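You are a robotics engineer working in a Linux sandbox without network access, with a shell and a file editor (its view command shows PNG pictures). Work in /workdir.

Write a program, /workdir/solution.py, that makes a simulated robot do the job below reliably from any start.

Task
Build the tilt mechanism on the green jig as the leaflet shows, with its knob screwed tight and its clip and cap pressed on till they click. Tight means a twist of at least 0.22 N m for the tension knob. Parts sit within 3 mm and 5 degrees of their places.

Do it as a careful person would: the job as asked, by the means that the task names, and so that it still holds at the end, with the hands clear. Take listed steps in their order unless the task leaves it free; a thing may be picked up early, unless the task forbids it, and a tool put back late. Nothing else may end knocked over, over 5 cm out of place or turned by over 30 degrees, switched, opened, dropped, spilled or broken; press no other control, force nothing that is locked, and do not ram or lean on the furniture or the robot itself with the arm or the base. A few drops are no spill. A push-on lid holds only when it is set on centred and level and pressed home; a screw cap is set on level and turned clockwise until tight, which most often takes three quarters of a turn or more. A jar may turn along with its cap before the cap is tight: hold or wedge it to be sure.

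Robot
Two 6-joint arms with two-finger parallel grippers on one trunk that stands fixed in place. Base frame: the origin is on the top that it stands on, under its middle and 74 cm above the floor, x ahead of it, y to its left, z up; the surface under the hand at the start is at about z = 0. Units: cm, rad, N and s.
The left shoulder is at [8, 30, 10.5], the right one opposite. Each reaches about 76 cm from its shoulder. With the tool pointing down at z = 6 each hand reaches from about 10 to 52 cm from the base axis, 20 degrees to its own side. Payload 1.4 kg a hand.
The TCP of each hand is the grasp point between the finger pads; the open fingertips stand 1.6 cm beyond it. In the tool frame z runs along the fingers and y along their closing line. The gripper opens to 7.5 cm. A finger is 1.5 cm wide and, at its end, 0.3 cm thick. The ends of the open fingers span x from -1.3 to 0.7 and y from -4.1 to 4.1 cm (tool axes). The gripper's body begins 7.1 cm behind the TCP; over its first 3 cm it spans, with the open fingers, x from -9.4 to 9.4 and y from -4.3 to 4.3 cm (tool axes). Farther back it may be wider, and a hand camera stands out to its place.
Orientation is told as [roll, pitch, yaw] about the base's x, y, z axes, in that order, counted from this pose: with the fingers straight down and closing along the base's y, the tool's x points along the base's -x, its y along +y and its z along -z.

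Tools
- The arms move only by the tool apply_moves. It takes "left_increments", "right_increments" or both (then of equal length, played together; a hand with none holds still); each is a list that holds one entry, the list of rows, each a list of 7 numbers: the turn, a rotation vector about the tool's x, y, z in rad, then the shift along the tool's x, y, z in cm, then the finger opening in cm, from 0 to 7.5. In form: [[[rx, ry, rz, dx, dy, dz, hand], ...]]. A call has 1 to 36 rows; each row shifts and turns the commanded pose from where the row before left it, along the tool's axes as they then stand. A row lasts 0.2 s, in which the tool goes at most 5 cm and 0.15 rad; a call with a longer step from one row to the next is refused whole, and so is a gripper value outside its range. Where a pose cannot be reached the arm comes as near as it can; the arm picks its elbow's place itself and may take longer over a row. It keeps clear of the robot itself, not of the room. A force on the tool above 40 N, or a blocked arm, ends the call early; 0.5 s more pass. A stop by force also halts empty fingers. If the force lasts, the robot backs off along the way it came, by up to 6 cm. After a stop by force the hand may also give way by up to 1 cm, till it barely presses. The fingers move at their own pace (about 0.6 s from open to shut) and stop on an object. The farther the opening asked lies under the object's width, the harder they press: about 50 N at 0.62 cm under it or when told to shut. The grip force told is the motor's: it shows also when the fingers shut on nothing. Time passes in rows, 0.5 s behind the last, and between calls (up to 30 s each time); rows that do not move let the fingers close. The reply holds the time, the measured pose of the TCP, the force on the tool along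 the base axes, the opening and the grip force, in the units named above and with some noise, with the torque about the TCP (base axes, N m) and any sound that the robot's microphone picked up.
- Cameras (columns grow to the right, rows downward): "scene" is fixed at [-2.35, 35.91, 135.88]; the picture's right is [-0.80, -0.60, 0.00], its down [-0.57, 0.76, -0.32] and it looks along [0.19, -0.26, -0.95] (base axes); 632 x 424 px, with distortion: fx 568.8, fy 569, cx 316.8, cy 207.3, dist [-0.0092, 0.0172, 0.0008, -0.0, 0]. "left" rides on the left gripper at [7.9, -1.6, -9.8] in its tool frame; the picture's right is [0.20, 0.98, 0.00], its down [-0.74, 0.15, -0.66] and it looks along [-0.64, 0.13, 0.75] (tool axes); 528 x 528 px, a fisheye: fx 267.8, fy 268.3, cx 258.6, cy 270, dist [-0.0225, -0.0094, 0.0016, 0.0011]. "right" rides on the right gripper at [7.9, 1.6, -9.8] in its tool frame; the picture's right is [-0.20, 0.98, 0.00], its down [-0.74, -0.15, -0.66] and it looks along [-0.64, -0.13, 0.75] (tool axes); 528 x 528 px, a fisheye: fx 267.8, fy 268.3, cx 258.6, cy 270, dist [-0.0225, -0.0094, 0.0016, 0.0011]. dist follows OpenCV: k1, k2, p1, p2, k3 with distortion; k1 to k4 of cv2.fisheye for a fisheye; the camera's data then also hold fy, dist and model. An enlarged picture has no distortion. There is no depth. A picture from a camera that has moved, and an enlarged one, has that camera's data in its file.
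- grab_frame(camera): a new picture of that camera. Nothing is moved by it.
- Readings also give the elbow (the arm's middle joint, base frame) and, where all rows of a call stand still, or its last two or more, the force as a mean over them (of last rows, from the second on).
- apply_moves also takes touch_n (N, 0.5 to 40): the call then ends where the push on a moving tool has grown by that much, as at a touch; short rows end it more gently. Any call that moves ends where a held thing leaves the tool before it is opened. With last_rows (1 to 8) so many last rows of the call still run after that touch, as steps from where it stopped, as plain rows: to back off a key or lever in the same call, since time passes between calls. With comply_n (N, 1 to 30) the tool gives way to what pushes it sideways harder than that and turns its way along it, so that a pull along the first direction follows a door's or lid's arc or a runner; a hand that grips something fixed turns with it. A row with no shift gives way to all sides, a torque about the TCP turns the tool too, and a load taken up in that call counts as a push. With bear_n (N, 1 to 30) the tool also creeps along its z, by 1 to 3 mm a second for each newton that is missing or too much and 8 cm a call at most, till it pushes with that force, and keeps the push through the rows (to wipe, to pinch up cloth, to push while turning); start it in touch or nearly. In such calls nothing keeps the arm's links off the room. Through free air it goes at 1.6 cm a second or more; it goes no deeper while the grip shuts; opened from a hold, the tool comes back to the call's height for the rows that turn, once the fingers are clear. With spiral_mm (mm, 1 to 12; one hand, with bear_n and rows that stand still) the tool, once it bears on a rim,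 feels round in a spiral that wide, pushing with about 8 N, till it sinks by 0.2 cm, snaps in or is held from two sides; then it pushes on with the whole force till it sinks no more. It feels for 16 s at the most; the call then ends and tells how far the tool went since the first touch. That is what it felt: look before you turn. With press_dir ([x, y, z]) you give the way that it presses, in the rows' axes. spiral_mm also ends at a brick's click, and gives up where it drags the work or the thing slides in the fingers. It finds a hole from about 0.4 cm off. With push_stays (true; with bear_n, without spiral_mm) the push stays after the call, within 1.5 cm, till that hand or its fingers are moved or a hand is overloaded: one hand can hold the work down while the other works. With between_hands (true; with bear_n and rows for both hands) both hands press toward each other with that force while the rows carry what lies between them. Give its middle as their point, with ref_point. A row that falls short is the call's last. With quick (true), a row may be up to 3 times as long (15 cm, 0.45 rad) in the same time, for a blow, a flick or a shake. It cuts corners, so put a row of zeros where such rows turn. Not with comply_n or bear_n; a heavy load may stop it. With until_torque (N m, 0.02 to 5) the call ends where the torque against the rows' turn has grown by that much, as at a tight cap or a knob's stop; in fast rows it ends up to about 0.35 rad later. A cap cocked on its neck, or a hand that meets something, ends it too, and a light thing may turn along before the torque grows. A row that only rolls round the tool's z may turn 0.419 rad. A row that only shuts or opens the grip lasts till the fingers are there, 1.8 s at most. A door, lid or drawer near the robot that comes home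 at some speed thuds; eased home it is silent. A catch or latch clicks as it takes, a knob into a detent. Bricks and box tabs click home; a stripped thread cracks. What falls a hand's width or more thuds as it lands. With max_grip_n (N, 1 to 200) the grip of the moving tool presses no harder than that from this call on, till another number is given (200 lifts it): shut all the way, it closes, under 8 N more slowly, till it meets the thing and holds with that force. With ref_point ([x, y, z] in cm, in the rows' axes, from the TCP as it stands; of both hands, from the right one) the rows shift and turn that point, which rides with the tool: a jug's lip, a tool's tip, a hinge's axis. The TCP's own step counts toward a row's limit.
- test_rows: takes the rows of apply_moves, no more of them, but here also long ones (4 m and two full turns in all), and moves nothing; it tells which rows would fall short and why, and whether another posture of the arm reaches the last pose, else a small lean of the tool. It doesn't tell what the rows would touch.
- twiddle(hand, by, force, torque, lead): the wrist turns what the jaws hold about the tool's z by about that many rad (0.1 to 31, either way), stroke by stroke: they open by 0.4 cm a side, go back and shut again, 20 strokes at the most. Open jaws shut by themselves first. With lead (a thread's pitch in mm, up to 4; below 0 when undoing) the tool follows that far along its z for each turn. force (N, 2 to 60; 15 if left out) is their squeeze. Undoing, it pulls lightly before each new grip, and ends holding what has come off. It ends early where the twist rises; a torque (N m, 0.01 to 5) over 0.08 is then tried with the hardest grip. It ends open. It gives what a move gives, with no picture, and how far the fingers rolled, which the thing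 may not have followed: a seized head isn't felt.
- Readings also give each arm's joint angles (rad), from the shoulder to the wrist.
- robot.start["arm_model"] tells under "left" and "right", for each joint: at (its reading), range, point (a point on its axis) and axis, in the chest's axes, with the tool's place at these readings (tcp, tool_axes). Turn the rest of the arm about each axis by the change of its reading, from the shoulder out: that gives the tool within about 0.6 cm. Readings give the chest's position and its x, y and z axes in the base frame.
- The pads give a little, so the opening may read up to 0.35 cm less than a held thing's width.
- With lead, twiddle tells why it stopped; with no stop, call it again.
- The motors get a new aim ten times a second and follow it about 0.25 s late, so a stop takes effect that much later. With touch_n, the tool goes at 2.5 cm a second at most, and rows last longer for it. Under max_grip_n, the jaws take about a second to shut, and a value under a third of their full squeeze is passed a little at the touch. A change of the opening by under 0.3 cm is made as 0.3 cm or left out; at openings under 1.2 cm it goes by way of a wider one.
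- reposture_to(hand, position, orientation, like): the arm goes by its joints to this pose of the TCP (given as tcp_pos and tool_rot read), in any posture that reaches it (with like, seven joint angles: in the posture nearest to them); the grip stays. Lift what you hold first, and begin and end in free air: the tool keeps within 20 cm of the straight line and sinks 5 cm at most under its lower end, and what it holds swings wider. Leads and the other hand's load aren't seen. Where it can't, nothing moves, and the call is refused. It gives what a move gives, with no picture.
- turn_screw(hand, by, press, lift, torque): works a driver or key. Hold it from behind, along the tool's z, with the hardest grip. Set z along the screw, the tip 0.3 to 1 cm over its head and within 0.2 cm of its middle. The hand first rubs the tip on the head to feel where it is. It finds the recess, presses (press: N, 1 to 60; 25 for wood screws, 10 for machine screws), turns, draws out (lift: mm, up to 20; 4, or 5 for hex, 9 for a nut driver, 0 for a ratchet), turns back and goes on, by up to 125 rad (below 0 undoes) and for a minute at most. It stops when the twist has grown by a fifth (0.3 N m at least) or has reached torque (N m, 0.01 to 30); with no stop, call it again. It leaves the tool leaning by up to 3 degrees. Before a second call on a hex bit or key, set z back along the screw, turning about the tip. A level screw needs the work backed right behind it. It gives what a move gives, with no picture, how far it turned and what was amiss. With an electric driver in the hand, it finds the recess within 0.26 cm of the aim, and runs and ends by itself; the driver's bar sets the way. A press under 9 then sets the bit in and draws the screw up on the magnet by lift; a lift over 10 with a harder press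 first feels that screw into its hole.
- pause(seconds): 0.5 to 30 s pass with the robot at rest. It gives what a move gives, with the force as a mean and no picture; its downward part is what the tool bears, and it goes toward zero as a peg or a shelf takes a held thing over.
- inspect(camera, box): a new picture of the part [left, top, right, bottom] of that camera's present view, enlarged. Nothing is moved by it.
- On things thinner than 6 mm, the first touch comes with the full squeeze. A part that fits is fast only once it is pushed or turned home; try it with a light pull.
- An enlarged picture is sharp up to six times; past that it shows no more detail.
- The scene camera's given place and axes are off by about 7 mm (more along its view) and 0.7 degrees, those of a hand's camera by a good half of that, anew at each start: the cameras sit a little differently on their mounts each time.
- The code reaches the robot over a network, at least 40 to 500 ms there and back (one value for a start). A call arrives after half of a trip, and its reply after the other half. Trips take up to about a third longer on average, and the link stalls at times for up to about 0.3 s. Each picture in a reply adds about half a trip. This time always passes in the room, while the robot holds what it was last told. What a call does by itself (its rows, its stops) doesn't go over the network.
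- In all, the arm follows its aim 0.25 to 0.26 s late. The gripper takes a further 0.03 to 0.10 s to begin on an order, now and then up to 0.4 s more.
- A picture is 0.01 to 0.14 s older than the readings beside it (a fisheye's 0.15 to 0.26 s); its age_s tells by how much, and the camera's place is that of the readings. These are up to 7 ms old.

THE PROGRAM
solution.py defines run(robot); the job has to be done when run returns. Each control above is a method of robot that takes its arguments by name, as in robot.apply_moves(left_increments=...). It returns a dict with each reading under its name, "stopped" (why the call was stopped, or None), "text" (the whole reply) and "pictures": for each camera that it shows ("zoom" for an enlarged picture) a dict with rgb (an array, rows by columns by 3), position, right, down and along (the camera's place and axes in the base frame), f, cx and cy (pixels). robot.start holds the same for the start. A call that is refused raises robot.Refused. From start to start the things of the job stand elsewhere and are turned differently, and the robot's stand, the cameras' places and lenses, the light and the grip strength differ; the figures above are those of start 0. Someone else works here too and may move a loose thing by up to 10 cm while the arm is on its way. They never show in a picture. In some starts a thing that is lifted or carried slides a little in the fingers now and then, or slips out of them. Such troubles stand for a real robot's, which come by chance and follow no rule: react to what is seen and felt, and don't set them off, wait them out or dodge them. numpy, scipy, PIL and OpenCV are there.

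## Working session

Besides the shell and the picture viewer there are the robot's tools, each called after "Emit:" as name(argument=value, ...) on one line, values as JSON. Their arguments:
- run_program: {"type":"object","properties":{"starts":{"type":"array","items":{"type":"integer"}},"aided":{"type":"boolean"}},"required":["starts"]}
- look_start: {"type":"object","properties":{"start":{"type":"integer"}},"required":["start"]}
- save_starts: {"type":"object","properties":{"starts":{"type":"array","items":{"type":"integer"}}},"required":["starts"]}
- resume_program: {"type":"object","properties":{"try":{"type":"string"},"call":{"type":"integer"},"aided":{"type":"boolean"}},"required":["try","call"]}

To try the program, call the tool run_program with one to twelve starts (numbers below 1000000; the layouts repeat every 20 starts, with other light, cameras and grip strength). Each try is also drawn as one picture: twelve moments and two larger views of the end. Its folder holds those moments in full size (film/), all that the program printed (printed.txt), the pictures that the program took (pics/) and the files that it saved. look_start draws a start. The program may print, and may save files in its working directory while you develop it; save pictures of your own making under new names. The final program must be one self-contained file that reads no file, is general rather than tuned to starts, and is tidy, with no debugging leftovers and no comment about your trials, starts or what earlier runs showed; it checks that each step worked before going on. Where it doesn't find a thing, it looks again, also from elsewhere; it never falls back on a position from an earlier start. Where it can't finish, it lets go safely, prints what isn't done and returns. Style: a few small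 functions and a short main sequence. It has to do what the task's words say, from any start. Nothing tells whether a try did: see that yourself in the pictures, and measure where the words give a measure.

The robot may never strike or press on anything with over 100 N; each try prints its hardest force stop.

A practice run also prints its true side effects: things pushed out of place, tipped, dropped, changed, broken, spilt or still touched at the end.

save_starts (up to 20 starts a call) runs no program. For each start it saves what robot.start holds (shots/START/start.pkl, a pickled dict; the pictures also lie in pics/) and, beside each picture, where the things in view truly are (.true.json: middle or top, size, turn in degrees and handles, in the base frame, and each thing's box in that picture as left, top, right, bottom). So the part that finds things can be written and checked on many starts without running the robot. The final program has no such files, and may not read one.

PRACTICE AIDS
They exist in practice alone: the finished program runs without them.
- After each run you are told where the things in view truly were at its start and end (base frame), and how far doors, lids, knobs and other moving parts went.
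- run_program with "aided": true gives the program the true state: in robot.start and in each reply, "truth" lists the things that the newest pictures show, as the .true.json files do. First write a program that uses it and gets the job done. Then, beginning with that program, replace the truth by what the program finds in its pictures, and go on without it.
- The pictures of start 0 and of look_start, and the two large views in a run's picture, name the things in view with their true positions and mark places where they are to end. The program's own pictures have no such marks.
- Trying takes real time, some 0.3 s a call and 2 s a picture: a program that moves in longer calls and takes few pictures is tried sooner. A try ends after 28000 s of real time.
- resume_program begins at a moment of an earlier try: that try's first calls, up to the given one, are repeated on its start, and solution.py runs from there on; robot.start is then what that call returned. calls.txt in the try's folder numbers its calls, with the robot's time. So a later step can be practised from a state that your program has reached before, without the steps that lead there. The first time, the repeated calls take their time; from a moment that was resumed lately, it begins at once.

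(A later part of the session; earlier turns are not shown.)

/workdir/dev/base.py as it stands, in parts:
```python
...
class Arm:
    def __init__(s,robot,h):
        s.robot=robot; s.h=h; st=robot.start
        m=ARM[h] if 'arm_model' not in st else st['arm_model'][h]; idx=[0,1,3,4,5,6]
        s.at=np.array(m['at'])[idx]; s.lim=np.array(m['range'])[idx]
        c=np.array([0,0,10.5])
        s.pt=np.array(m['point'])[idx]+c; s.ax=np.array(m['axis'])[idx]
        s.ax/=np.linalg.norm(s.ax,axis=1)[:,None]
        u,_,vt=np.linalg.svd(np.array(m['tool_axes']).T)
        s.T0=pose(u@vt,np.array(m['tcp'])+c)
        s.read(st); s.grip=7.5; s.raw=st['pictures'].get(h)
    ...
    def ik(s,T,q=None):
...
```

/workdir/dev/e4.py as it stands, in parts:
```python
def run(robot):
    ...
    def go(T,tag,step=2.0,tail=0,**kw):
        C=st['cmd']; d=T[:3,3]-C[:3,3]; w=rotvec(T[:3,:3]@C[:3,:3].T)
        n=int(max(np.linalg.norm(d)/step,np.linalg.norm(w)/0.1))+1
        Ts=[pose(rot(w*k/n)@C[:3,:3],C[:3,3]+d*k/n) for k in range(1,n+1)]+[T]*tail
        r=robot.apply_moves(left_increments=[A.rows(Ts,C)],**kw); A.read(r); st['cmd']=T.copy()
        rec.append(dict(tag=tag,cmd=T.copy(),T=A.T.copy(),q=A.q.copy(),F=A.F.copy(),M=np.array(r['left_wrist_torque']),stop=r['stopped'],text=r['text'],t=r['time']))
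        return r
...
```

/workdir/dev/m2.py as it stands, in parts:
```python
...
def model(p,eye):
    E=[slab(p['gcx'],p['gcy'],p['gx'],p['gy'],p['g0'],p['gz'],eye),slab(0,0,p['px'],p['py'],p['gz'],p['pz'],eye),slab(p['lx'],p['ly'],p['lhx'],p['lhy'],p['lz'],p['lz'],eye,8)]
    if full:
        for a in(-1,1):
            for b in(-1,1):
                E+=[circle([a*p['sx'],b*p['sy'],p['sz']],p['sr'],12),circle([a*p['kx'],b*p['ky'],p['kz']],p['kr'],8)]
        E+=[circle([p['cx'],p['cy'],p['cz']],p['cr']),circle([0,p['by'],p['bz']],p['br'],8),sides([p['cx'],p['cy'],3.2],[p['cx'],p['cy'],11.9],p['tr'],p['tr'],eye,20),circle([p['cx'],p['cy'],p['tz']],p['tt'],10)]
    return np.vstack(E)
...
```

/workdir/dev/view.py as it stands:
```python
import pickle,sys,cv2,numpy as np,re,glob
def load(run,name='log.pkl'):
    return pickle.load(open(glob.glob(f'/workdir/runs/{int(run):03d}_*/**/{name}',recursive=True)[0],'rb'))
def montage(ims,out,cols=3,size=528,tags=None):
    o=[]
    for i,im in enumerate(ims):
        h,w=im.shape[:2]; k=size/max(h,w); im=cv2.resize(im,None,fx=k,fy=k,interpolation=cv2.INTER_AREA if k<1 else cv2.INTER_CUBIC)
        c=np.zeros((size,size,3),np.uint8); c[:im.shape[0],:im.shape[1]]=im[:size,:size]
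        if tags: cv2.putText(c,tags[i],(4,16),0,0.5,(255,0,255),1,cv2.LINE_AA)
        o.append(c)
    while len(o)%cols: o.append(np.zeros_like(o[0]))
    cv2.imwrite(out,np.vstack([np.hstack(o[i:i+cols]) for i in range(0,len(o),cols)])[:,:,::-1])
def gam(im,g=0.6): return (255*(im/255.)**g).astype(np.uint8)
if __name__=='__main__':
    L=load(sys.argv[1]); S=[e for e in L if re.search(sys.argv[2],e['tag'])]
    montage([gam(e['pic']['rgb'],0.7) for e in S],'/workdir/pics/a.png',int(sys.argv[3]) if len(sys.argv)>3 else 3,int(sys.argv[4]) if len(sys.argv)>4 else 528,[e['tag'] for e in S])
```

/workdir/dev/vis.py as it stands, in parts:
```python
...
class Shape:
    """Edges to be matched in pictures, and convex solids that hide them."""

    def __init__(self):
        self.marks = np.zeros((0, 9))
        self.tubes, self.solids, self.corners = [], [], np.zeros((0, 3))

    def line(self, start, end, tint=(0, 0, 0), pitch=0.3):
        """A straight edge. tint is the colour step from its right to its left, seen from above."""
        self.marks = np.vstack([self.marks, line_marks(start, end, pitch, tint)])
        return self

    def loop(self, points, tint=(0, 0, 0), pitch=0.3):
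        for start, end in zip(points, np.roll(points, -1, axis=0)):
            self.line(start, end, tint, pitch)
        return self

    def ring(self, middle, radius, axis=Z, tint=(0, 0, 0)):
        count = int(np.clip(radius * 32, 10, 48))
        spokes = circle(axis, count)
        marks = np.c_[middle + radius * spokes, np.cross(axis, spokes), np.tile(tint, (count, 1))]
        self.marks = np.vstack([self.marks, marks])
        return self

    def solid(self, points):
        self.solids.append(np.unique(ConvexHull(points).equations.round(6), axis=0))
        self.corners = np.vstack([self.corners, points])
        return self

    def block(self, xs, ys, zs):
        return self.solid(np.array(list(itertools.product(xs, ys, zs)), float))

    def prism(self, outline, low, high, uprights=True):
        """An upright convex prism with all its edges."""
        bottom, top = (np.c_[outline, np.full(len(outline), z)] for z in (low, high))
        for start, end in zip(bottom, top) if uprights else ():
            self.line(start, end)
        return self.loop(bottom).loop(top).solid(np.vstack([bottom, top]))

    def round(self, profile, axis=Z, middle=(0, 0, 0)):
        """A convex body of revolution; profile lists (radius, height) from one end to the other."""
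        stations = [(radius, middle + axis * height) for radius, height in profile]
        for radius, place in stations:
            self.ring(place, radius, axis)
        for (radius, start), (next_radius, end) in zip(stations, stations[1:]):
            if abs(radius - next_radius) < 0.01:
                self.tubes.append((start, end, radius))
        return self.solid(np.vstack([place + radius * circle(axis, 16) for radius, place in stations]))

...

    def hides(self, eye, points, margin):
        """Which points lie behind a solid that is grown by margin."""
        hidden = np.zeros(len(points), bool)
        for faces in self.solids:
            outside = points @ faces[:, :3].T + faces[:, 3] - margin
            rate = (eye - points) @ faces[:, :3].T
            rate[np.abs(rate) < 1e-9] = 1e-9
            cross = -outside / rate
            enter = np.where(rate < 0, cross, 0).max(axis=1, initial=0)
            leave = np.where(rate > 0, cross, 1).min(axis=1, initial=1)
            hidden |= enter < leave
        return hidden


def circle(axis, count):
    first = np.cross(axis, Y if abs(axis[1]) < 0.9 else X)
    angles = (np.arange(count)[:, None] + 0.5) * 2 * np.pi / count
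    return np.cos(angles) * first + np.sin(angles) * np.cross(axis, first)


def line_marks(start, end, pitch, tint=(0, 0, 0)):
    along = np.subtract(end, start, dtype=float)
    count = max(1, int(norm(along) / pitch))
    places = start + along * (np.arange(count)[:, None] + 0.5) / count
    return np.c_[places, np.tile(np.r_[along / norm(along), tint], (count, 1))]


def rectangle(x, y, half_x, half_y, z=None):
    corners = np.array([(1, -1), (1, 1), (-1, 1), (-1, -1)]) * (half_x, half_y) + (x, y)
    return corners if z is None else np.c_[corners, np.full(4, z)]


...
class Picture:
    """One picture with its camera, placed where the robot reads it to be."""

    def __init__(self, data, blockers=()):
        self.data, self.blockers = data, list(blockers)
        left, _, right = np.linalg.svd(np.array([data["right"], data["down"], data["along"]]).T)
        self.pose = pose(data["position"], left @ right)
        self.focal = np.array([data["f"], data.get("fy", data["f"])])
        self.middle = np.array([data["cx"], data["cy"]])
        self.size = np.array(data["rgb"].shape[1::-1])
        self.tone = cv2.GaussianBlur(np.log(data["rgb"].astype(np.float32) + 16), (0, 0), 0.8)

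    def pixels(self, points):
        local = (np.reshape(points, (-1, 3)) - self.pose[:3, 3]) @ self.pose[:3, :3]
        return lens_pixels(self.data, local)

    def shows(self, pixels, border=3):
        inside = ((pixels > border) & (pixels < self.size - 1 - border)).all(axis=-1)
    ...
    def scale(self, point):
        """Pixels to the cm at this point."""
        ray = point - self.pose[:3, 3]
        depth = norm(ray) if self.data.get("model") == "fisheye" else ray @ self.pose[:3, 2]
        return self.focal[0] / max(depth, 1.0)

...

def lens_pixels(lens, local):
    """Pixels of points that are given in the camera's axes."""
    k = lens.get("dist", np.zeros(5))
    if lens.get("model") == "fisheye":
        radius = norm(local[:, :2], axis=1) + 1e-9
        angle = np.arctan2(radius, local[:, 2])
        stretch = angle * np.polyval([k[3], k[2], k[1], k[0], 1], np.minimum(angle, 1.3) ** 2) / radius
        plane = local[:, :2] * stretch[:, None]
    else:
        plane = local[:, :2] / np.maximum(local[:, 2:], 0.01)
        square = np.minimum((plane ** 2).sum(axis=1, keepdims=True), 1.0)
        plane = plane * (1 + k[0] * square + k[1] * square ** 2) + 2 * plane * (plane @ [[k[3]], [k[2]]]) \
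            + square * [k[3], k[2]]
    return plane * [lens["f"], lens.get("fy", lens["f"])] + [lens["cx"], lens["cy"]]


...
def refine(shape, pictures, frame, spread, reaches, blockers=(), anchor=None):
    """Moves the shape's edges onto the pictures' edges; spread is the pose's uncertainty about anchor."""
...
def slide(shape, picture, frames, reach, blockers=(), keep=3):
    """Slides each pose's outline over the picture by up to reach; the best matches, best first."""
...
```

```bash
cd /workdir/dev; cat > t1.py <<'EOF'
from base import *
np.set_printoptions(precision=2,suppress=True,linewidth=200)
class Rb: pass
rb=Rb(); rb.start=pickle.load(open('/workdir/shots/0/start.pkl','rb')); A=Arm(rb,'left')
rec=pickle.load(open('/workdir/runs/008_start0/rec.pkl','rb'))
pc=None;pq=None
for e in rec[:50]:
    qc=A.ik(e['cmd'],e['q'])[0]; q=A.ik(e['T'],e['q'])[0]
    if pc is not None: print(f"{e['tag']:6}",'dcmd',(1e3*(qc-pc)).round(0),'lag',(1e3*(qc-q)).round(0),'mm',10*(e['cmd'][:3,3]-e['T'][:3,3]),e['F'])
    pc=qc;pq=q
print(rec[3]['text'])
EOF
python3 t1.py
```

```text
wait   dcmd [0. 0. 0. 0. 0. 0.] lag [ 2.  3. -5. -1.  4.  4.] mm [ 1.6 -0.5  0.7] [ 3.7 -1.   1.3]
small  dcmd [ 1.  0. -1.  0.  1.  1.] lag [ 2.  2. -4. -2.  5.  4.] mm [ 1.34 -0.29  0.73] [-1.5  0.6 -1.6]
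small  dcmd [ 3. -1.  0.  3.  3.  1.] lag [ 3.  3. -5.  2.  7.  3.] mm [ 0.85 -0.32  0.46] [4.3 0.4 1.8]
small  dcmd [ -2.  -6.   9.  -6. -11.  -3.] lag [ 3. -2.  1. -1.  0.  1.] mm [-0.17 -0.89  0.51] [ 3.9 -1.   1.2]
small  dcmd [  4.  31. -42.  22.   2.   2.] lag [ 4.  1.  2. -2.  3.  2.] mm [-0.19 -0.91 -0.66] [-4.7  2.3 -2.7]
small  dcmd [ 22. -15.  10.  11.  18.   1.] lag [ 4.  2. -6.  5.  7.  2.] mm [ 0.06 -0.22  0.78] [ 5.1 -1.4  2.6]
wait   dcmd [ 0. -0.  0. -0.  0.  0.] lag [ 4.  2. -7.  6.  7.  2.] mm [ 0.16 -0.22  0.88] [ 3.5 -0.5  1.2]
small  dcmd [-1.  0. -1. -0. -1. -1.] lag [ 4.  1. -4.  4.  6.  1.] mm [-0.15 -0.34  0.61] [-1.1  0.2 -1.9]
small  dcmd [ 1.  5. -9.  4. -0.  3.] lag [ 2.  2. -2.  6.  5.  3.] mm [-0.91  0.28 -0.03] [-4.2  1.8 -2.8]
small  dcmd [ -3.   1. -13.  16.   3.  -4.] lag [ 3.  3. -4.  9.  7.  1.] mm [-1.25  0.52 -0.29] [ 0.4 -0.2 -0.4]
small  dcmd [ 11.   2. -13.  29.  18.   9.] lag [ 3.  1. -4.  8.  6.  2.] mm [-1.08  0.    0.61] [-1.5  1.  -2. ]
small  dcmd [  6.  26. -13. -12. -21.  22.] lag [  1.   7. -10.   2.  -3.   3.] mm [ 1.69 -1.49  0.38] [-2.3  0.5 -1.1]
small  dcmd [-0. -2.  3. -2.  0.  1.] lag [ 1.  3. -5.  0. -3.  5.] mm [ 1.02 -1.27  0.39] [-2.7  1.5 -2.2]
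small  dcmd [ 2. -2.  0.  5.  3.  3.] lag [ 3.  2. -5.  5.  1.  8.] mm [-0.22 -1.34  0.57] [ 3.  -1.2  0.7]
small  dcmd [ 7. -7.  3.  3.  9. 12.] lag [ 3. -1. -3.  3.  6.  8.] mm [-0.37 -0.46  1.08] [ 1.9  0.3 -0.3]
wait   dcmd [0. 0. 0. 0. 0. 0.] lag [ 3. -1. -3.  3.  6.  8.] mm [-0.37 -0.46  1.08] [ 3.  -0.2 -0.2]
small  dcmd [ 3. 10.  1.  9. -3.  6.] lag [ 5.  4. -8. 10.  4.  6.] mm [-0.79 -1.08  0.56] [-4.4  1.4 -2.3]
small  dcmd [  -6.   50. -109.   64.  -25.   13.] lag [ 1. -1. -3.  7. -5.  4.] mm [-1.62 -0.97  0.88] [-4.9  1.6 -3.4]
small  dcmd [-0.  1. -2.  3. -1. -1.] lag [-1.  0. -3.  8. -6.  1.] mm [-1.38 -0.18  0.44] [-3.   1.1 -3. ]
small  dcmd [ 0. -5.  3.  0. -0. -3.] lag [ 0. -4.  2.  4. -6. -2.] mm [-1.66 -0.63  0.83] [-1.5  0.1 -2.7]
small  dcmd [  4. -10.   9.  -3.   3.   7.] lag [ 2. -1. -2.  3. -2.  3.] mm [-0.76 -1.12  0.8 ] [ 3.9 -1.4  3.5]
small  dcmd [-11.  -0.  -2.  -0. -26.  -9.] lag [-1.  2. -3.  3. -4.  1.] mm [-0.07 -0.39  0.11] [-1.7 -0.3 -1.6]
small  dcmd [-11.   7. -41.  23.  22.  11.] lag [-3. -0.  1.  1.  7.  1.] mm [ 0.01  2.12 -0.33] [-6.5  1.  -3.1]
small  dcmd [ 1. -1.  2. -0.  1.  1.] lag [-2. -1.  4.  1.  8.  2.] mm [-0.49  2.07 -0.7 ] [-4.3  0.9 -2.8]
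wait   dcmd [ 0.  0. -0.  0.  0.  0.] lag [-2. -2.  5.  1.  8.  2.] mm [-0.59  2.07 -0.7 ] [-3.9  1.2 -2.3]
small  dcmd [ 1. -2.  2. -0. -3.  1.] lag [-1. -3.  5.  0.  5.  2.] mm [-0.71  1.44 -0.42] [ 3.8 -1.2  1.8]
small  dcmd [ -6.  10. -20.  15.  -2.  -6.] lag [ 1.  4. -3.  6.  4. -1.] mm [-0.45  0.7  -0.51] [-4.1  0.7 -3.3]
small  dcmd [-17.  12. -20.  14. -29.  -6.] lag [-1.  3. -3.  4. -5. -2.] mm [-0.37 -0.4  -0.27] [-5.4 -0.5 -3.9]
small  dcmd [ 19.   5. -37.  27.   2. -20.] lag [ 5.  0.  2.  2. -1. -1.] mm [-1.43 -1.72 -0.71] [-5.5  1.  -2.6]
small  dcmd [-0. -1.  4. -2. -1. -1.] lag [ 5. -0.  5.  0. -1. -1.] mm [-1.41 -1.53 -1.23] [0.9 0.7 1.3]
small  dcmd [ 1. -7. 10. -3.  0. -2.] lag [ 5. -6.  8. -4. -3. -3.] mm [-1.59 -1.87 -0.13] [ 4.7 -1.1  3.4]
small  dcmd [ -1.  -4.  14. -11.   0.   6.] lag [ 4. -4.  7. -8. -1.  3.] mm [-0.16 -1.55 -0.22] [ 5.1 -1.4  3.6]
small  dcmd [ -2.  12. -22.  23.  15.   4.] lag [5. 2. 1. 2. 9. 4.] mm [-0.69 -0.34 -1.22] [-4.9  1.1 -3.1]
wait   dcmd [0. 0. 0. 0. 0. 0.] lag [5. 2. 2. 2. 9. 4.] mm [-0.79 -0.24 -1.22] [-4.3  0.4 -1.9]
small  dcmd [ 37.  44. -50.   6.  14.   3.] lag [ 3.  3. -0.  1.  4.  2.] mm [-0.09 -0.68 -1.1 ] [-0.4  0.3 -0.1]
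small  dcmd [ 1. -1.  1. -1.  0.  1.] lag [ 3.  2. -2. -0.  4.  2.] mm [ 0.34 -0.64 -0.41] [ 1.7 -0.7  1.6]
small  dcmd [ 3.  2.  1. -1. -1.  4.] lag [ 1.  4. -7.  1.  3.  3.] mm [ 1.41 -0.3   0.37] [ 3.7 -0.5  3.4]
small  dcmd [  5.  12. -13.   2.   5.   2.] lag [  1.  10. -13.   5.   7.   4.] mm [ 1.81  0.01 -0.05] [-6.1  2.4 -3.4]
small  dcmd [ 13.   6. -18.  17.  -4.   8.] lag [  2.   7. -11.  12.   2.   2.] mm [-0.54 -0.31  0.1 ] [-6.6  3.2 -3.9]
small  dcmd [ 25. -25.  -6.  28.  25.  23.] lag [ 3. -3. -0.  2. 10.  3.] mm [-0.49  0.79  0.85] [ 4.9 -1.8  1.7]
small  dcmd [-0.  4. -6.  4. -1. -1.] lag [ 2.  4. -8.  8.  9.  2.] mm [0.02 0.62 0.65] [4.  0.6 2. ]
small  dcmd [-2.  6. -2. -5. -1. -3.] lag [ 0.  6. -8.  3.  6. -2.] mm [1.56 0.46 0.03] [-3.6  1.3 -2.6]
wait   dcmd [0. 0. 0. 0. 0. 0.] lag [ 0.  6. -8.  2.  6. -2.] mm [ 1.56  0.46 -0.07] [-3.5  2.2 -1.9]
small  dcmd [-7.  7. -9.  3. -6. -8.] lag [ -2.  13. -16.   7.   1.  -8.] mm [ 2.27  0.47 -0.28] [-4.8  1.5 -1.6]
small  dcmd [ -7. -32.  20.   1.  -5. -13.] lag [-4. -2.  2.  0. -2. -9.] mm [-0.09  1.58  0.29] [ 6.  -3.6  4.6]
small  dcmd [ 56. -36.  82. -77.  -8.  25.] lag [ 0.  2. -9.  5. -3. -0.] mm [ 0.26 -0.76  1.49] [ 5.6 -1.9  3.1]
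big    dcmd [  61. -508.  884. -157.    7.   19.] lag [ 6.  3. -7.  6.  2.  6.] mm [ 0.1 -1.   1.3] [ 1.2 -0.7  0.2]
wait   dcmd [0. 0. 0. 0. 0. 0.] lag [ 5.  3. -7.  6.  3.  7.] mm [ 0.1 -1.   1.3] [1.1 1.  0.9]
small  dcmd [-1. -2.  1.  1.  1. -1.] lag [ 4.  1. -6.  7.  4.  7.] mm [-0.07 -0.38  1.37] [0.8 0.3 0. ]
time: 4.4
left_tcp_pos: [39.83, 21.97, 13.97]
left_tool_rot: [-0.003, -0.347, -0.202]
left_ft_force: [4.3, 0.4, 1.8]
left_wrist_torque: [0.01, 0.02, -0.04]
left_grip_width: 7.5
left_gripper_force: 0.1
left_joint angles: [0.232, 0.134, 0.0, 1.62, 1.04, 1.578, 0.028]
left_elbow: [11.41, 28.71, 36.7]
right_tcp_pos: [39.84, -29.7, 13.1]
right_tool_rot: [0.005, -0.002, -0.004]
right_ft_force: [-0.5, 0.5, -0.2]
right_wrist_torque: [0.0, -0.04, -0.01]
right_grip_width: 7.5
right_gripper_force: 0.0
right_joint angles: [0.005, 0.435, 0.0, 1.271, 1.435, 1.566, 0.007]
right_elbow: [19.09, -29.89, 34.5]
left joints allow a turn about the tool's z of: [2.094, -2.094]
chest position: [-0.0, -0.01, 10.51]
chest axes: [[1.0, 0.0, 0.0], [0.0, 1.0, 0.0], [0.0, 0.0, 1.0]]
```

```bash
cd /workdir; python3 dev/view.py 7 'g0z|g1z' 2 640
```

```text
(no output)
```

View /workdir/pics/a.png

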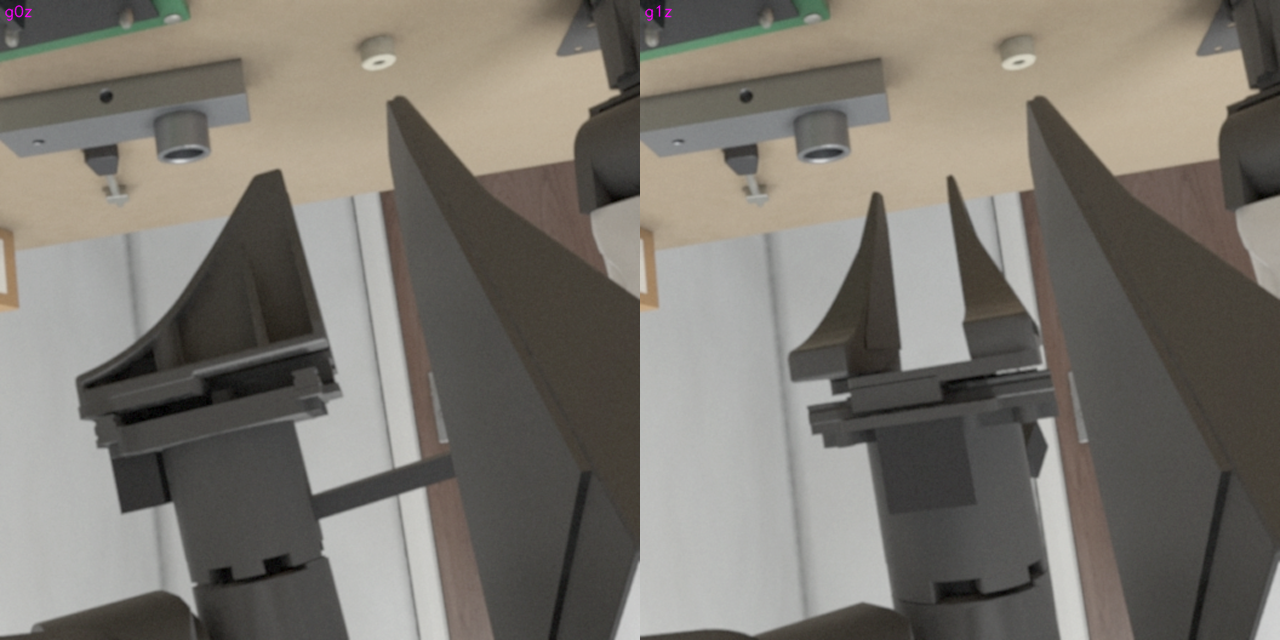

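```bash
mkdir -p /workdir/src; cd /workdir/src; cat > a_geo.py <<'EOF'
"""Builds the chair tilt mechanism on the green jig, with both arms and model-based vision.

Lengths are in cm, angles in rad. A pose is a 4 x 4 matrix. Once the jig is found, all poses
are told in its frame: the origin on the table under its middle, x away from the robot, z up.
"""
import functools
import itertools

import cv2
import numpy as np
from scipy.optimize import least_squares
from scipy.spatial import ConvexHull
from scipy.spatial.transform import Rotation

inv = np.linalg.inv
norm = np.linalg.norm
X, Y, Z = np.eye(3)
DOWN = np.diag([-1.0, 1.0, -1.0])


class Trouble(Exception):
    """A step did not work out."""


# ---------------------------------------------------------------- poses

def rot(vector):
    return cv2.Rodrigues(np.asarray(vector, float))[0]


def rotvec(frames):
    return Rotation.from_matrix(frames[..., :3, :3]).as_rotvec()


def pose(place=(0, 0, 0), axes=np.eye(3)):
    result = np.eye(4)
    result[:3, :3], result[:3, 3] = axes, place
    return result


def flat(place=(0, 0, 0), yaw=0.0):
    return pose(place, rot(Z * yaw))


def carry(frame, points):
    return np.asarray(points, float) @ frame[:3, :3].T + frame[:3, 3]


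def shifted(frames, shift):
    result = np.array(frames)
    result[..., :3, 3] += shift
    return result


def nudged(frame, step):
    """The pose turned by step[:3] about its own origin and shifted by step[3:], in the outer axes."""
    return pose(frame[:3, 3] + step[3:], rot(step[:3]) @ frame[:3, :3])


def gap(start, goal):
    """The step that nudges start into goal."""
    turn = rotvec(goal[..., :3, :3] @ np.swapaxes(start[..., :3, :3], -1, -2))
    return np.concatenate([turn, goal[..., :3, 3] - start[..., :3, 3]], axis=-1)


def heading(frame):
    return np.arctan2(frame[1, 0] - frame[0, 1], frame[0, 0] + frame[1, 1])


def wrap(angle, period=2 * np.pi):
    return (angle + period / 2) % period - period / 2


def squared(columns):
    """The rotation nearest to these three axes."""
    left, _, right = np.linalg.svd(np.transpose(columns))
    return left @ right


def hand_pose(place, yaw=0.0, lean=0.0):
    """A tool pose whose fingers point down, leaning ahead about their closing line."""
    return pose(place, rot(Z * yaw) @ rot(-Y * lean) @ DOWN)


EOF
cp ../dev/vis.py b_vis.py
python3 - <<'EOF'
s=open('b_vis.py').read()
s=s.replace('''    """One picture with its camera, placed where the robot reads it to be."""

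    def __init__(self, data, blockers=()):
        self.data, self.blockers = data, list(blockers)
        left, _, right = np.linalg.svd(np.array([data["right"], data["down"], data["along"]]).T)
        self.pose = pose(data["position"], left @ right)
        self.focal = np.array([data["f"], data.get("fy", data["f"])])
        self.middle = np.array([data["cx"], data["cy"]])
''','''    """One picture with its camera's pose, and the placed shapes that hide a part of it."""

    def __init__(self, data, camera, blockers=()):
        self.data, self.pose, self.blockers = data, camera, list(blockers)
''').replace('return self.focal[0] / max','return self.data["f"] / max')
s=s.replace('''def lens_pixels(''','''def camera_pose(data):
    return pose(data["position"], squared([data["right"], data["down"], data["along"]]))


def lens_pixels(''')
s=s.replace('''        self.tubes, self.solids, self.corners = [], [], np.zeros((0, 3))
''','''        self.tubes, self.solids, self.skin = [], [], np.zeros((0, 3))
''')
s=s.replace('''        self.solids.append(np.unique(ConvexHull(points).equations.round(6), axis=0))
        self.corners = np.vstack([self.corners, points])
        return self
''','''        hull = ConvexHull(points)
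        self.solids.append(np.unique(hull.equations.round(6), axis=0))
        sides = {tuple(sorted(pair)) for corners in hull.simplices for pair in itertools.combinations(corners, 2)}
        skin = np.vstack([hull.points] + [line_marks(*hull.points[list(side)], 1.0)[:, :3] for side in sorted(sides)])
        self.skin = np.vstack([self.skin, skin[np.unique(skin.round(), axis=0, return_index=True)[1]]])
        return self
''')
s=s.replace('''    def hides(self''','''    def distance(self, points):
        """About how far these points lie outside the solids."""
        return np.min([(points @ faces[:, :3].T + faces[:, 3]).max(axis=-1) for faces in self.solids], axis=0)

    def hides(self''')
open('b_vis.py','w').write(s)
EOF
cat > c_models.py <<'EOF'
# ---------------------------------------------------------------- the hand, the jig and the parts

STUD = np.array([0.0, -6.2, 0.0])
STUD_TOP = 12.1
PIVOT = np.array([0.0, -0.47, 4.0])


@functools.lru_cache(maxsize=None)
def hand_shape(width, side):
    """The gripper at this opening with its camera, in the tool's frame; only the fingers have marks."""
    hand = Shape()
    for way in (-1, 1):
        def at(x, out, z):
            return np.array([x, way * (width / 2 + out), z])
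        hand.line(at(0.5, 0, 1.6), at(-0.48, 0, 1.6), pitch=0.1).line(at(-0.48, 0, 1.6), at(-2.51, 0, -0.9), pitch=0.15)
        hand.line(at(0.66, 0, 1.6), at(0.66, 0.26, 1.6), pitch=0.08)
        hand.line(at(0.7, 0.31, 1.4), at(0.7, 0.754, -1.164), pitch=0.15)
        hand.line(at(0.7, 0.754, -1.164), at(0.77, 1.449, -3), pitch=0.15)
        tip, waist, root = ([at(x, out, z) for x in xs for out in outs] for z, xs, outs in (
            (1.6, (-0.48, 0.66), (0, 0.26)), (-1.16, (-2.72, 0.7), (0, 0.75)), (-6, (-9, 0.75), (0.2, 2.6))))
        hand.solid(np.array(tip + waist)).solid(np.array(waist + root))
    hand.block((-9.5, 0.7), (-4.3, 4.3), (-9, -6.4)).block((-8, -1), (-3.2, 3.2), (-18, -9))
    return hand


def camera_shape(side):
    return Shape().block((6, 11.2), (-1.6 * side - 2.2, -1.6 * side + 2.2), (-13.5, -8.2))


def jig_shape():
    green, white = np.array([-0.8, 1.2, -0.4]), np.full(3, 0.58)
    jig = Shape().block((-8.98, 8.98), (-11.98, 11.98), (0.06, 0.95)).block((-7.6, 7.6), (-10.2, 10.2), (0.9, 1.3))
    for z in (0.09, 0.93):
        jig.loop(rectangle(0, 0, 9.0, 11.98, z), green, 0.5)
    for z in (1.0, 1.3):
        jig.loop(rectangle(0, 0, 7.6, 10.2, z), -green, 0.5)
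    jig.loop(rectangle(-5.2, -5.5, 0.815, 2.216, 1.32), white, 0.2)
    for x, y in rectangle(0, 0, 6.0, 8.8):
        jig.ring((x, y, 2.1), 0.2, tint=white)
    for way in (-1, 1):
        jig.solid(np.array([(way * x, PIVOT[1] + y, z) for x in (2.93, 3.3)
                            for y, z in ((-2.6, 1.3), (2.6, 1.3), (-1.5, 5.3), (1.5, 5.3))]))
    jig.ring(STUD + 2.8 * Z, 1.11, tint=white)
    return jig.round([(0.395, 2.8), (0.395, STUD_TOP - 0.1), (0.3, STUD_TOP)], middle=STUD)


def washer_shape(radius, height, hole, bevel):
    washer = Shape().round([(radius, bevel), (radius, height - bevel)])
    return washer.ring(Z * (height - bevel), hole)


def cup_shape():
    cup = Shape().tube(Z * 0.03, Z * 1.15, 2.1).ring(Z * 0.03, 2.1).ring(Z * 1.15, 2.1)
    cup.ring(Z * 1.2, 1.877).ring(Z * 1.1, 1.777).ring(Z * 0.3, 0.464)
    spokes = circle(Z, 12)
    for start, end in zip(spokes, np.roll(spokes, 1, axis=0)):
        cup.solid(np.array([radius * spoke + Z * z for spoke in (start, end) for radius in (1.85, 2.1) for z in (0.1, 1.12)]))
    return cup.solid(np.vstack([2.1 * spokes + Z * z for z in (0.03, 0.27)]))


def spring_shape():
    return Shape().round([(1.7, 0.24), (1.7, 3.76)]).ring(Z * 3.76, 1.2)


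def knob_shape():
    angles = np.arange(48) * np.pi / 24
    spokes = np.c_[np.cos(angles), np.sin(angles), np.zeros(48)]
    knob = Shape().ring(Z * 3.0, 1.128)
    for radius, z in ((2.4, 0.02), (2.4, 2.79), (2.2, 3.0)):
        knob.loop(spokes * (radius + 0.094 * np.cos(8 * angles))[:, None] + Z * z)
    for spoke in spokes[::6]:
        knob.tube(1.77 * spoke + Z * 0.1, 1.77 * spoke + Z * 2.7, 0.725)
    return knob.solid(np.vstack([radius * spokes[::6] + Z * z for radius, z in ((2.47, 0), (2.47, 2.75), (2.25, 2.97))]))


def cap_shape():
    return Shape().round([(1.6, 0.79), (1.6, 1.59), (1.4, 1.8)]).round([(1.03, 0.08), (1.03, 0.79)])


def housing_shape():
    housing = Shape().prism(rectangle(-6.255, 0, 8.615, 2.8), 0.03, 2.58).ring(Z * 2.58, 0.43)
    housing.round([(1.865, 2.58), (1.865, 5.19)], middle=-10.14 * X).ring((-10.14, 0, 5.19), 1.508)
    return housing.ring((-5.7, -2.8, 1.25), 0.43, Y).ring((-5.7, 2.8, 1.25), 0.43, Y)


def lever_shape():
    lever = Shape().prism(rectangle(0, 0, 1.1, 0.985), 0.03, 1.35)
    for start, end in ((-9.1, -1.1), (1.1, 2.86)):
        lever.round([(0.37, start), (0.37, end)], X, 0.7 * Z)
    paddle = [(-9.1, -0.87), (-9.1, 0.87), (-13.07, 1.43), (-13.95, 0.75), (-13.95, -0.75), (-13.07, -1.43)]
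    return lever.prism(np.array(paddle), 0.1, 1.33, uprights=False)


def pin_shape():
    pin = Shape().round([(0.79, -1.475), (0.9, -1.37), (0.9, -0.08)], X).round([(0.403, 0), (0.403, 6.72)], X)
    return pin.round([(0.288, 6.72), (0.288, 7.59)], X).round([(0.403, 7.59), (0.403, 7.7), (0.2, 8.25)], X)


def clip_shape():
    clip = Shape().prism(rectangle(0, 0, 0.594, 1.186), 4.456, 5.58).prism(rectangle(0, 0, 0.329, 1.2), 3.054, 4.456)
    for way in (-1, 1):
        clip.prism(rectangle(0, way * 0.755, 0.329, 0.445), 0.0, 3.054)
    return clip


class Hold:
    """A way to hold a part: where the fingertips' middle comes on it, its width there, the yaws and leans."""

    def __init__(self, tips, width, yaws=np.arange(24) * np.pi / 12, leans=(0.05, 0.15, 0.25, 0.35, 0.45, 0.55), cost=0.0):
        self.tips, self.width, self.yaws, self.leans, self.cost = tips, width, yaws, leans, cost


class Part:
    """A part: its shape, its seat on the jig, the step at which it enters there, and the ways to hold it."""

    def __init__(self, name, shape, seat, entry, holds, symmetry=1, lying=0.0):
        self.name, self.shape, self.seat, self.entry, self.holds = name, shape, seat, np.array(entry, float), holds
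        self.symmetry, self.lying = symmetry, lying


ROUND = 24
BOTH_WAYS = (0.0, np.pi)
JIG = jig_shape()
STOP = Part("rubber stop", washer_shape(1.1, 1.5, 0.4, 0.1), flat((0, 7.4, 1.3)), 1.1 * Z, [Hold(0.45 * Z, 2.2)], ROUND)
LEVER = Part("height lever", lever_shape(), flat((0, 4.02, 1.3)), 1.35 * Z,
             [Hold(0.35 * Z, 1.97, BOTH_WAYS, (0.15, 0.25))])
HOUSING = Part("rocker housing", housing_shape(), flat(STUD + 2.8 * Z, -np.pi / 2), (STUD_TOP - 2.8) * Z,
               [Hold((-10.1, 0, 0.7), 5.6, BOTH_WAYS), Hold((-10.14, 0, 3.0), 3.73, cost=1.0)])
PIN = Part("pivot pin", pin_shape(), flat(PIVOT - 3.3 * X), -8.25 * X, [Hold((-0.95, 0, -0.55), 1.8, (0.0,), (0.45, 0.55))],
           lying=2.6)
CLIP = Part("pin clip", clip_shape(), flat(PIVOT * Y + (3.85, 0, 1.3)), 4.0 * Z,
            [Hold(4.6 * Z, 2.37, BOTH_WAYS)], 2, lying=1.0)
CUP = Part("spring cup", cup_shape(), flat(STUD + 5.38 * Z), (STUD_TOP - 5.38) * Z, [Hold(0.35 * Z, 4.2)], ROUND)
SPRING = Part("tension spring", spring_shape(), flat(STUD + 5.68 * Z), (STUD_TOP - 5.68) * Z, [Hold(1.4 * Z, 3.4)], ROUND)
DISC = Part("thrust disc", washer_shape(1.9, 0.9, 0.43, 0.08), flat(STUD + 9.68 * Z), (STUD_TOP - 9.68) * Z,
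            [Hold(0.3 * Z, 3.8)], ROUND)
KNOB = Part("tension knob", knob_shape(), flat(STUD + 10.58 * Z), (STUD_TOP - 10.58) * Z,
            [Hold(0.6 * Z, 4.99, np.arange(8) * np.pi / 4)], 8)
CAP = Part("knob cap", cap_shape(), flat(STUD + 12.8 * Z), 0.8 * Z, [Hold(1.0 * Z, 3.2)], ROUND)
PARTS = [STOP, LEVER, HOUSING, PIN, CLIP, CUP, SPRING, DISC, KNOB, CAP]


EOF
python3 - <<'EOF'
s=open('b_vis.py').read()
s=s.replace('''    def solid(self''','''    def tube(self, start, end, radius):
        """A cylinder's side, whose outline depends on where it is seen from."""
        self.tubes.append((start, end, radius))
        return self

    def solid(self''').replace("self.tubes.append((start, end, radius))\n        return self.solid(np.vstack([place","self.tube(start, end, radius)\n        return self.solid(np.vstack([place")
s=s.rstrip()+'''


def locate(shape, pictures, guess, spread, reach, turns=(0.0,), blockers=()):
    """Searches the first picture within reach of the guess, then fits the shape to all pictures."""
    ray = guess[:3, 3] - pictures[0].pose[:3, 3]
    depth = 0.6 * reach * ray / norm(ray)
    starts = [shifted(guess, way * depth) @ flat(yaw=turn) for way in (0, -1, 1) for turn in turns]
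    starts = [guess] + slide(shape, pictures[0], starts, reach, blockers)
    reaches = [max(0.05, min(reach / 4, 1.0) * 0.65 ** step) for step in range(7)]
    return max((refine(shape, pictures, start, spread, reaches, blockers, guess) for start in starts),
               key=lambda fit: fit.count * fit.share)


'''
open('b_vis.py','w').write(s)
EOF
cat > d_arm.py <<'EOF'
# ---------------------------------------------------------------- arms

FLAW_SPREAD = np.r_[[0.04] * 6, 1e-4, [7e-4] * 3, [2e-3] * 2, [0.007] * 3, [0.6] * 3, 0.01, 0.01, 0.02, 1.5, 1.5, 0.4]
VIEW_SPREAD = np.r_[[0.004] * 3, [0.1] * 3]


class Chain:
    """An arm's nominal kinematics in the base frame, for many postures at once."""

    def __init__(self, model, chest):
        used = np.any(model["axis"], axis=1)
        self.rest, self.limits = np.array(model["at"])[used], np.array(model["range"])[used]
        self.points = carry(chest, np.array(model["point"])[used])
        self.axes = np.array(model["axis"])[used] @ chest[:3, :3].T
        self.axes /= norm(self.axes, axis=1, keepdims=True)
        self.tool = chest @ pose(model["tcp"], squared(model["tool_axes"]))
        self.twists = np.zeros((6, 4, 4))
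        for twist, point, axis in zip(self.twists, self.points, self.axes):
            twist[:3, :3], twist[:3, 3] = np.cross(np.eye(3), axis), np.cross(point, axis)

    def links(self, joints):
        """The points on the joints' axes, these axes, and the tool's pose."""
        angles = (joints - self.rest)[..., None, None]
        turns = np.eye(4) + np.sin(angles) * self.twists + (1 - np.cos(angles)) * (self.twists @ self.twists)
        for joint in range(1, 6):
            turns[..., joint, :, :] = turns[..., joint - 1, :, :] @ turns[..., joint, :, :]
        points = (turns[..., :3, :3] @ self.points[..., None])[..., 0] + turns[..., :3, 3]
        return points, (turns[..., :3, :3] @ self.axes[..., None])[..., 0], turns[..., 5, :, :] @ self.tool

    def forward(self, joints):
        """The tool's pose, and for each joint how it turns and shifts the tool."""
        points, axes, tool = self.links(joints)
        return tool, np.concatenate([axes, np.cross(axes, tool[..., None, :3, 3] - points)], axis=-1)

    def solve(self, goals, joints, forward=None):
        """Joint angles for these poses, and how far they stay inside their limits (-1 if there are none)."""
        weights = np.r_[[20.0] * 3, [1.0] * 3]
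        for _ in range(25):
            tool, rates = (forward or self.forward)(joints)
            miss, rates = gap(tool, goals) * weights, rates * weights
            if np.abs(miss).max() < 1e-3:
                break
            step = np.linalg.solve(rates @ np.swapaxes(rates, -1, -2) + np.eye(6), rates @ miss[..., None])[..., 0]
            joints = joints + step / np.maximum(1, np.abs(step).max(axis=-1, keepdims=True) / 0.4)
        slack = np.minimum(joints - self.limits[:, 0], self.limits[:, 1] - joints).min(axis=-1)
        return joints, np.where(norm(miss, axis=-1) < 0.02, slack, -1.0)

    def seeds(self, goals):
        """Rough joint angles for these poses of the base frame."""
        wrist = carry(inv(self.tool), self.points[5])
        out = goals[..., :3, :3] @ wrist + goals[..., :3, 3] - self.points[0]
        bearing = np.arctan2(out[..., 1], out[..., 0])
        yaw = np.arctan2(-goals[..., 0, 1], goals[..., 1, 1])
        joints = np.broadcast_to(self.rest, bearing.shape + (6,)).copy()
        joints[..., 0] = bearing * self.axes[0, 2]
        joints[..., 5] = wrap(yaw - bearing) * self.axes[5, 2]
        return joints


class Arm:
    """One arm with its hand camera. What it sees of the jig and of its own fingers corrects its poses."""

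    def __init__(self, robot, name):
        start = robot.start
        self.robot, self.name, self.side = robot, name, 1 if name == "left" else -1
        self.chain = Chain(start["arm_model"][name], pose(start["chest position"], squared(start["chest axes"])))
        self.base, self.flaws, self.views, self.finger_fit = np.eye(4), np.zeros(24), [], None
        self.joints, self.grip = self.chain.rest, start[name + "_grip_width"]
        self.read(start)
        self.aim = self.reading
        self.lens = start["pictures"][name]
        self.given_mount = inv(self.reading) @ camera_pose(self.lens)

    def read(self, reply):
        axes = Rotation.from_euler("xyz", reply[self.name + "_tool_rot"]).as_matrix() @ DOWN
        self.reading = pose(reply[self.name + "_tcp_pos"], axes)
        self.joints = self.chain.solve(self.reading, np.delete(reply[self.name + "_joint angles"], 2))[0]
        self.width, self.force = reply[self.name + "_grip_width"], np.array(reply[self.name + "_ft_force"])
        self.reply = reply

    def forward(self, joints, flaws=None):
        """The tool's true pose: the joints have offsets and sag, and the jig is not quite where it seemed."""
        flaws = self.flaws if flaws is None else flaws
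        sag = self.chain.forward(joints)[1][..., 5] * flaws[6:12]
        tool, rates = self.chain.forward(joints + flaws[:6] + sag)
        return nudged(self.base, flaws[18:]) @ tool, rates

    def mount(self, flaws=None):
        flaws = self.flaws if flaws is None else flaws
        return inv(nudged(np.eye(4), flaws[12:18])) @ self.given_mount

    @property
    def tool(self):
        return self.forward(self.joints)[0]

    def solve(self, goals, joints=None):
        return self.chain.solve(goals, self.chain.seeds(inv(self.base) @ goals) if joints is None else joints, self.forward)

    def calibrate(self):
        """Fits the flaws to all views of the jig and to the view of the fingers."""
        def misses(scaled):
            flaws, result = scaled * FLAW_SPREAD, [scaled]
            if self.views:
                joints, cameras = (np.array(column) for column in zip(*self.views))
                result.append((gap(self.forward(joints, flaws)[0], cameras @ inv(self.mount(flaws))) / VIEW_SPREAD).ravel())
            if self.finger_fit:
                weights = np.linalg.cholesky(inv(self.finger_fit.covariance + np.diag(VIEW_SPREAD / 10) ** 2)).T
                result.append(weights @ gap(nudged(np.eye(4), flaws[12:18]), self.finger_fit.pose))
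            return np.concatenate(result)
        self.flaws = least_squares(misses, self.flaws / FLAW_SPREAD, loss="soft_l1", f_scale=3.0, max_nfev=20).x * FLAW_SPREAD

    def look(self, point=None, radius=0.0):
        """A picture of the hand camera: the whole one, or enlarged around a point."""
        tool = self.tool
        camera = tool @ self.mount()
        if point is None:
            data = self.robot.grab_frame(camera=self.name)["pictures"][self.name]
        else:
            local = carry(inv(camera), [point])
            size = np.array(self.lens["rgb"].shape[1::-1])
            half = np.clip(self.lens["f"] * radius / norm(local), size.min() / 12, size.min() / 3)
            middle = np.clip(lens_pixels(self.lens, local)[0], half, size - half)
            box = np.r_[middle - half, middle + half].round().astype(int).tolist()
            data = self.robot.inspect(camera=self.name, box=box)["pictures"]["zoom"]
        return Picture(data, camera, [(hand_shape(round(self.width, 1), self.side), tool)])

    def rest(self, seconds=0.5):
        self.read(self.robot.pause(seconds=seconds))

    def play(self, aims, **options):
        """Leads the commanded pose through these nominal poses; tells whether it got through unstopped."""
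        for first in range(0, len(aims), 36):
            rows = []
            for aim in aims[first:first + 36]:
                step = inv(self.aim) @ aim
                rows.append([*rotvec(step).tolist(), *step[:3, 3].tolist(), float(self.grip)])
                self.aim = aim
            self.read(self.robot.apply_moves(**{self.name + "_increments": [rows]}, **options))
            if self.reply["stopped"] or np.abs(gap(self.aim, self.reading) * [20, 20, 20, 1, 1, 1]).max() > 3.0:
                self.aim = self.reading
                return False
        return True

    def swing(self, postures, pace=3.0):
        """Goes through these postures, straight in the joints."""
        aims, here = [], self.chain.solve(self.aim, self.joints)[0]
        for posture in postures:
            probe = self.chain.forward(np.linspace(here, posture, 13))[0]
            steps = gap(probe[:-1], probe[1:])
            count = 12 * max(norm(steps[:, :3], axis=1).max() / 0.11, norm(steps[:, 3:], axis=1).max() / pace)
            aims += list(self.chain.forward(np.linspace(here, posture, int(count) + 2)[1:])[0])
            here = posture
        return self.play(aims)

    def glide(self, goal, pace=1.5, **options):
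        """Moves the commanded pose on a straight line, by as much as the tool is from the goal."""
        joints = self.solve(goal, self.joints)[0]
        step = gap(self.reading, self.chain.forward(joints)[0])
        count = int(max(norm(step[3:]) / pace, norm(step[:3]) / 0.08)) + 1
        return self.play([nudged(self.aim, step * row / count) for row in range(1, count + 1)], **options)

    def settle(self, goal, within=0.04, pace=1.5):
        """Glides to the goal and makes up for the joints' friction."""
        for _ in range(5):
            if not self.glide(goal, pace):
                return False
            if norm(gap(self.tool, goal) * [4, 4, 4, 1, 1, 1]) < within:
                break
        return True

    def fingers(self, opening, **options):
        self.grip = float(np.clip(opening, 0, 7.5))
        return self.play([self.aim], **options)


EOF
```

```text
(no output)
```

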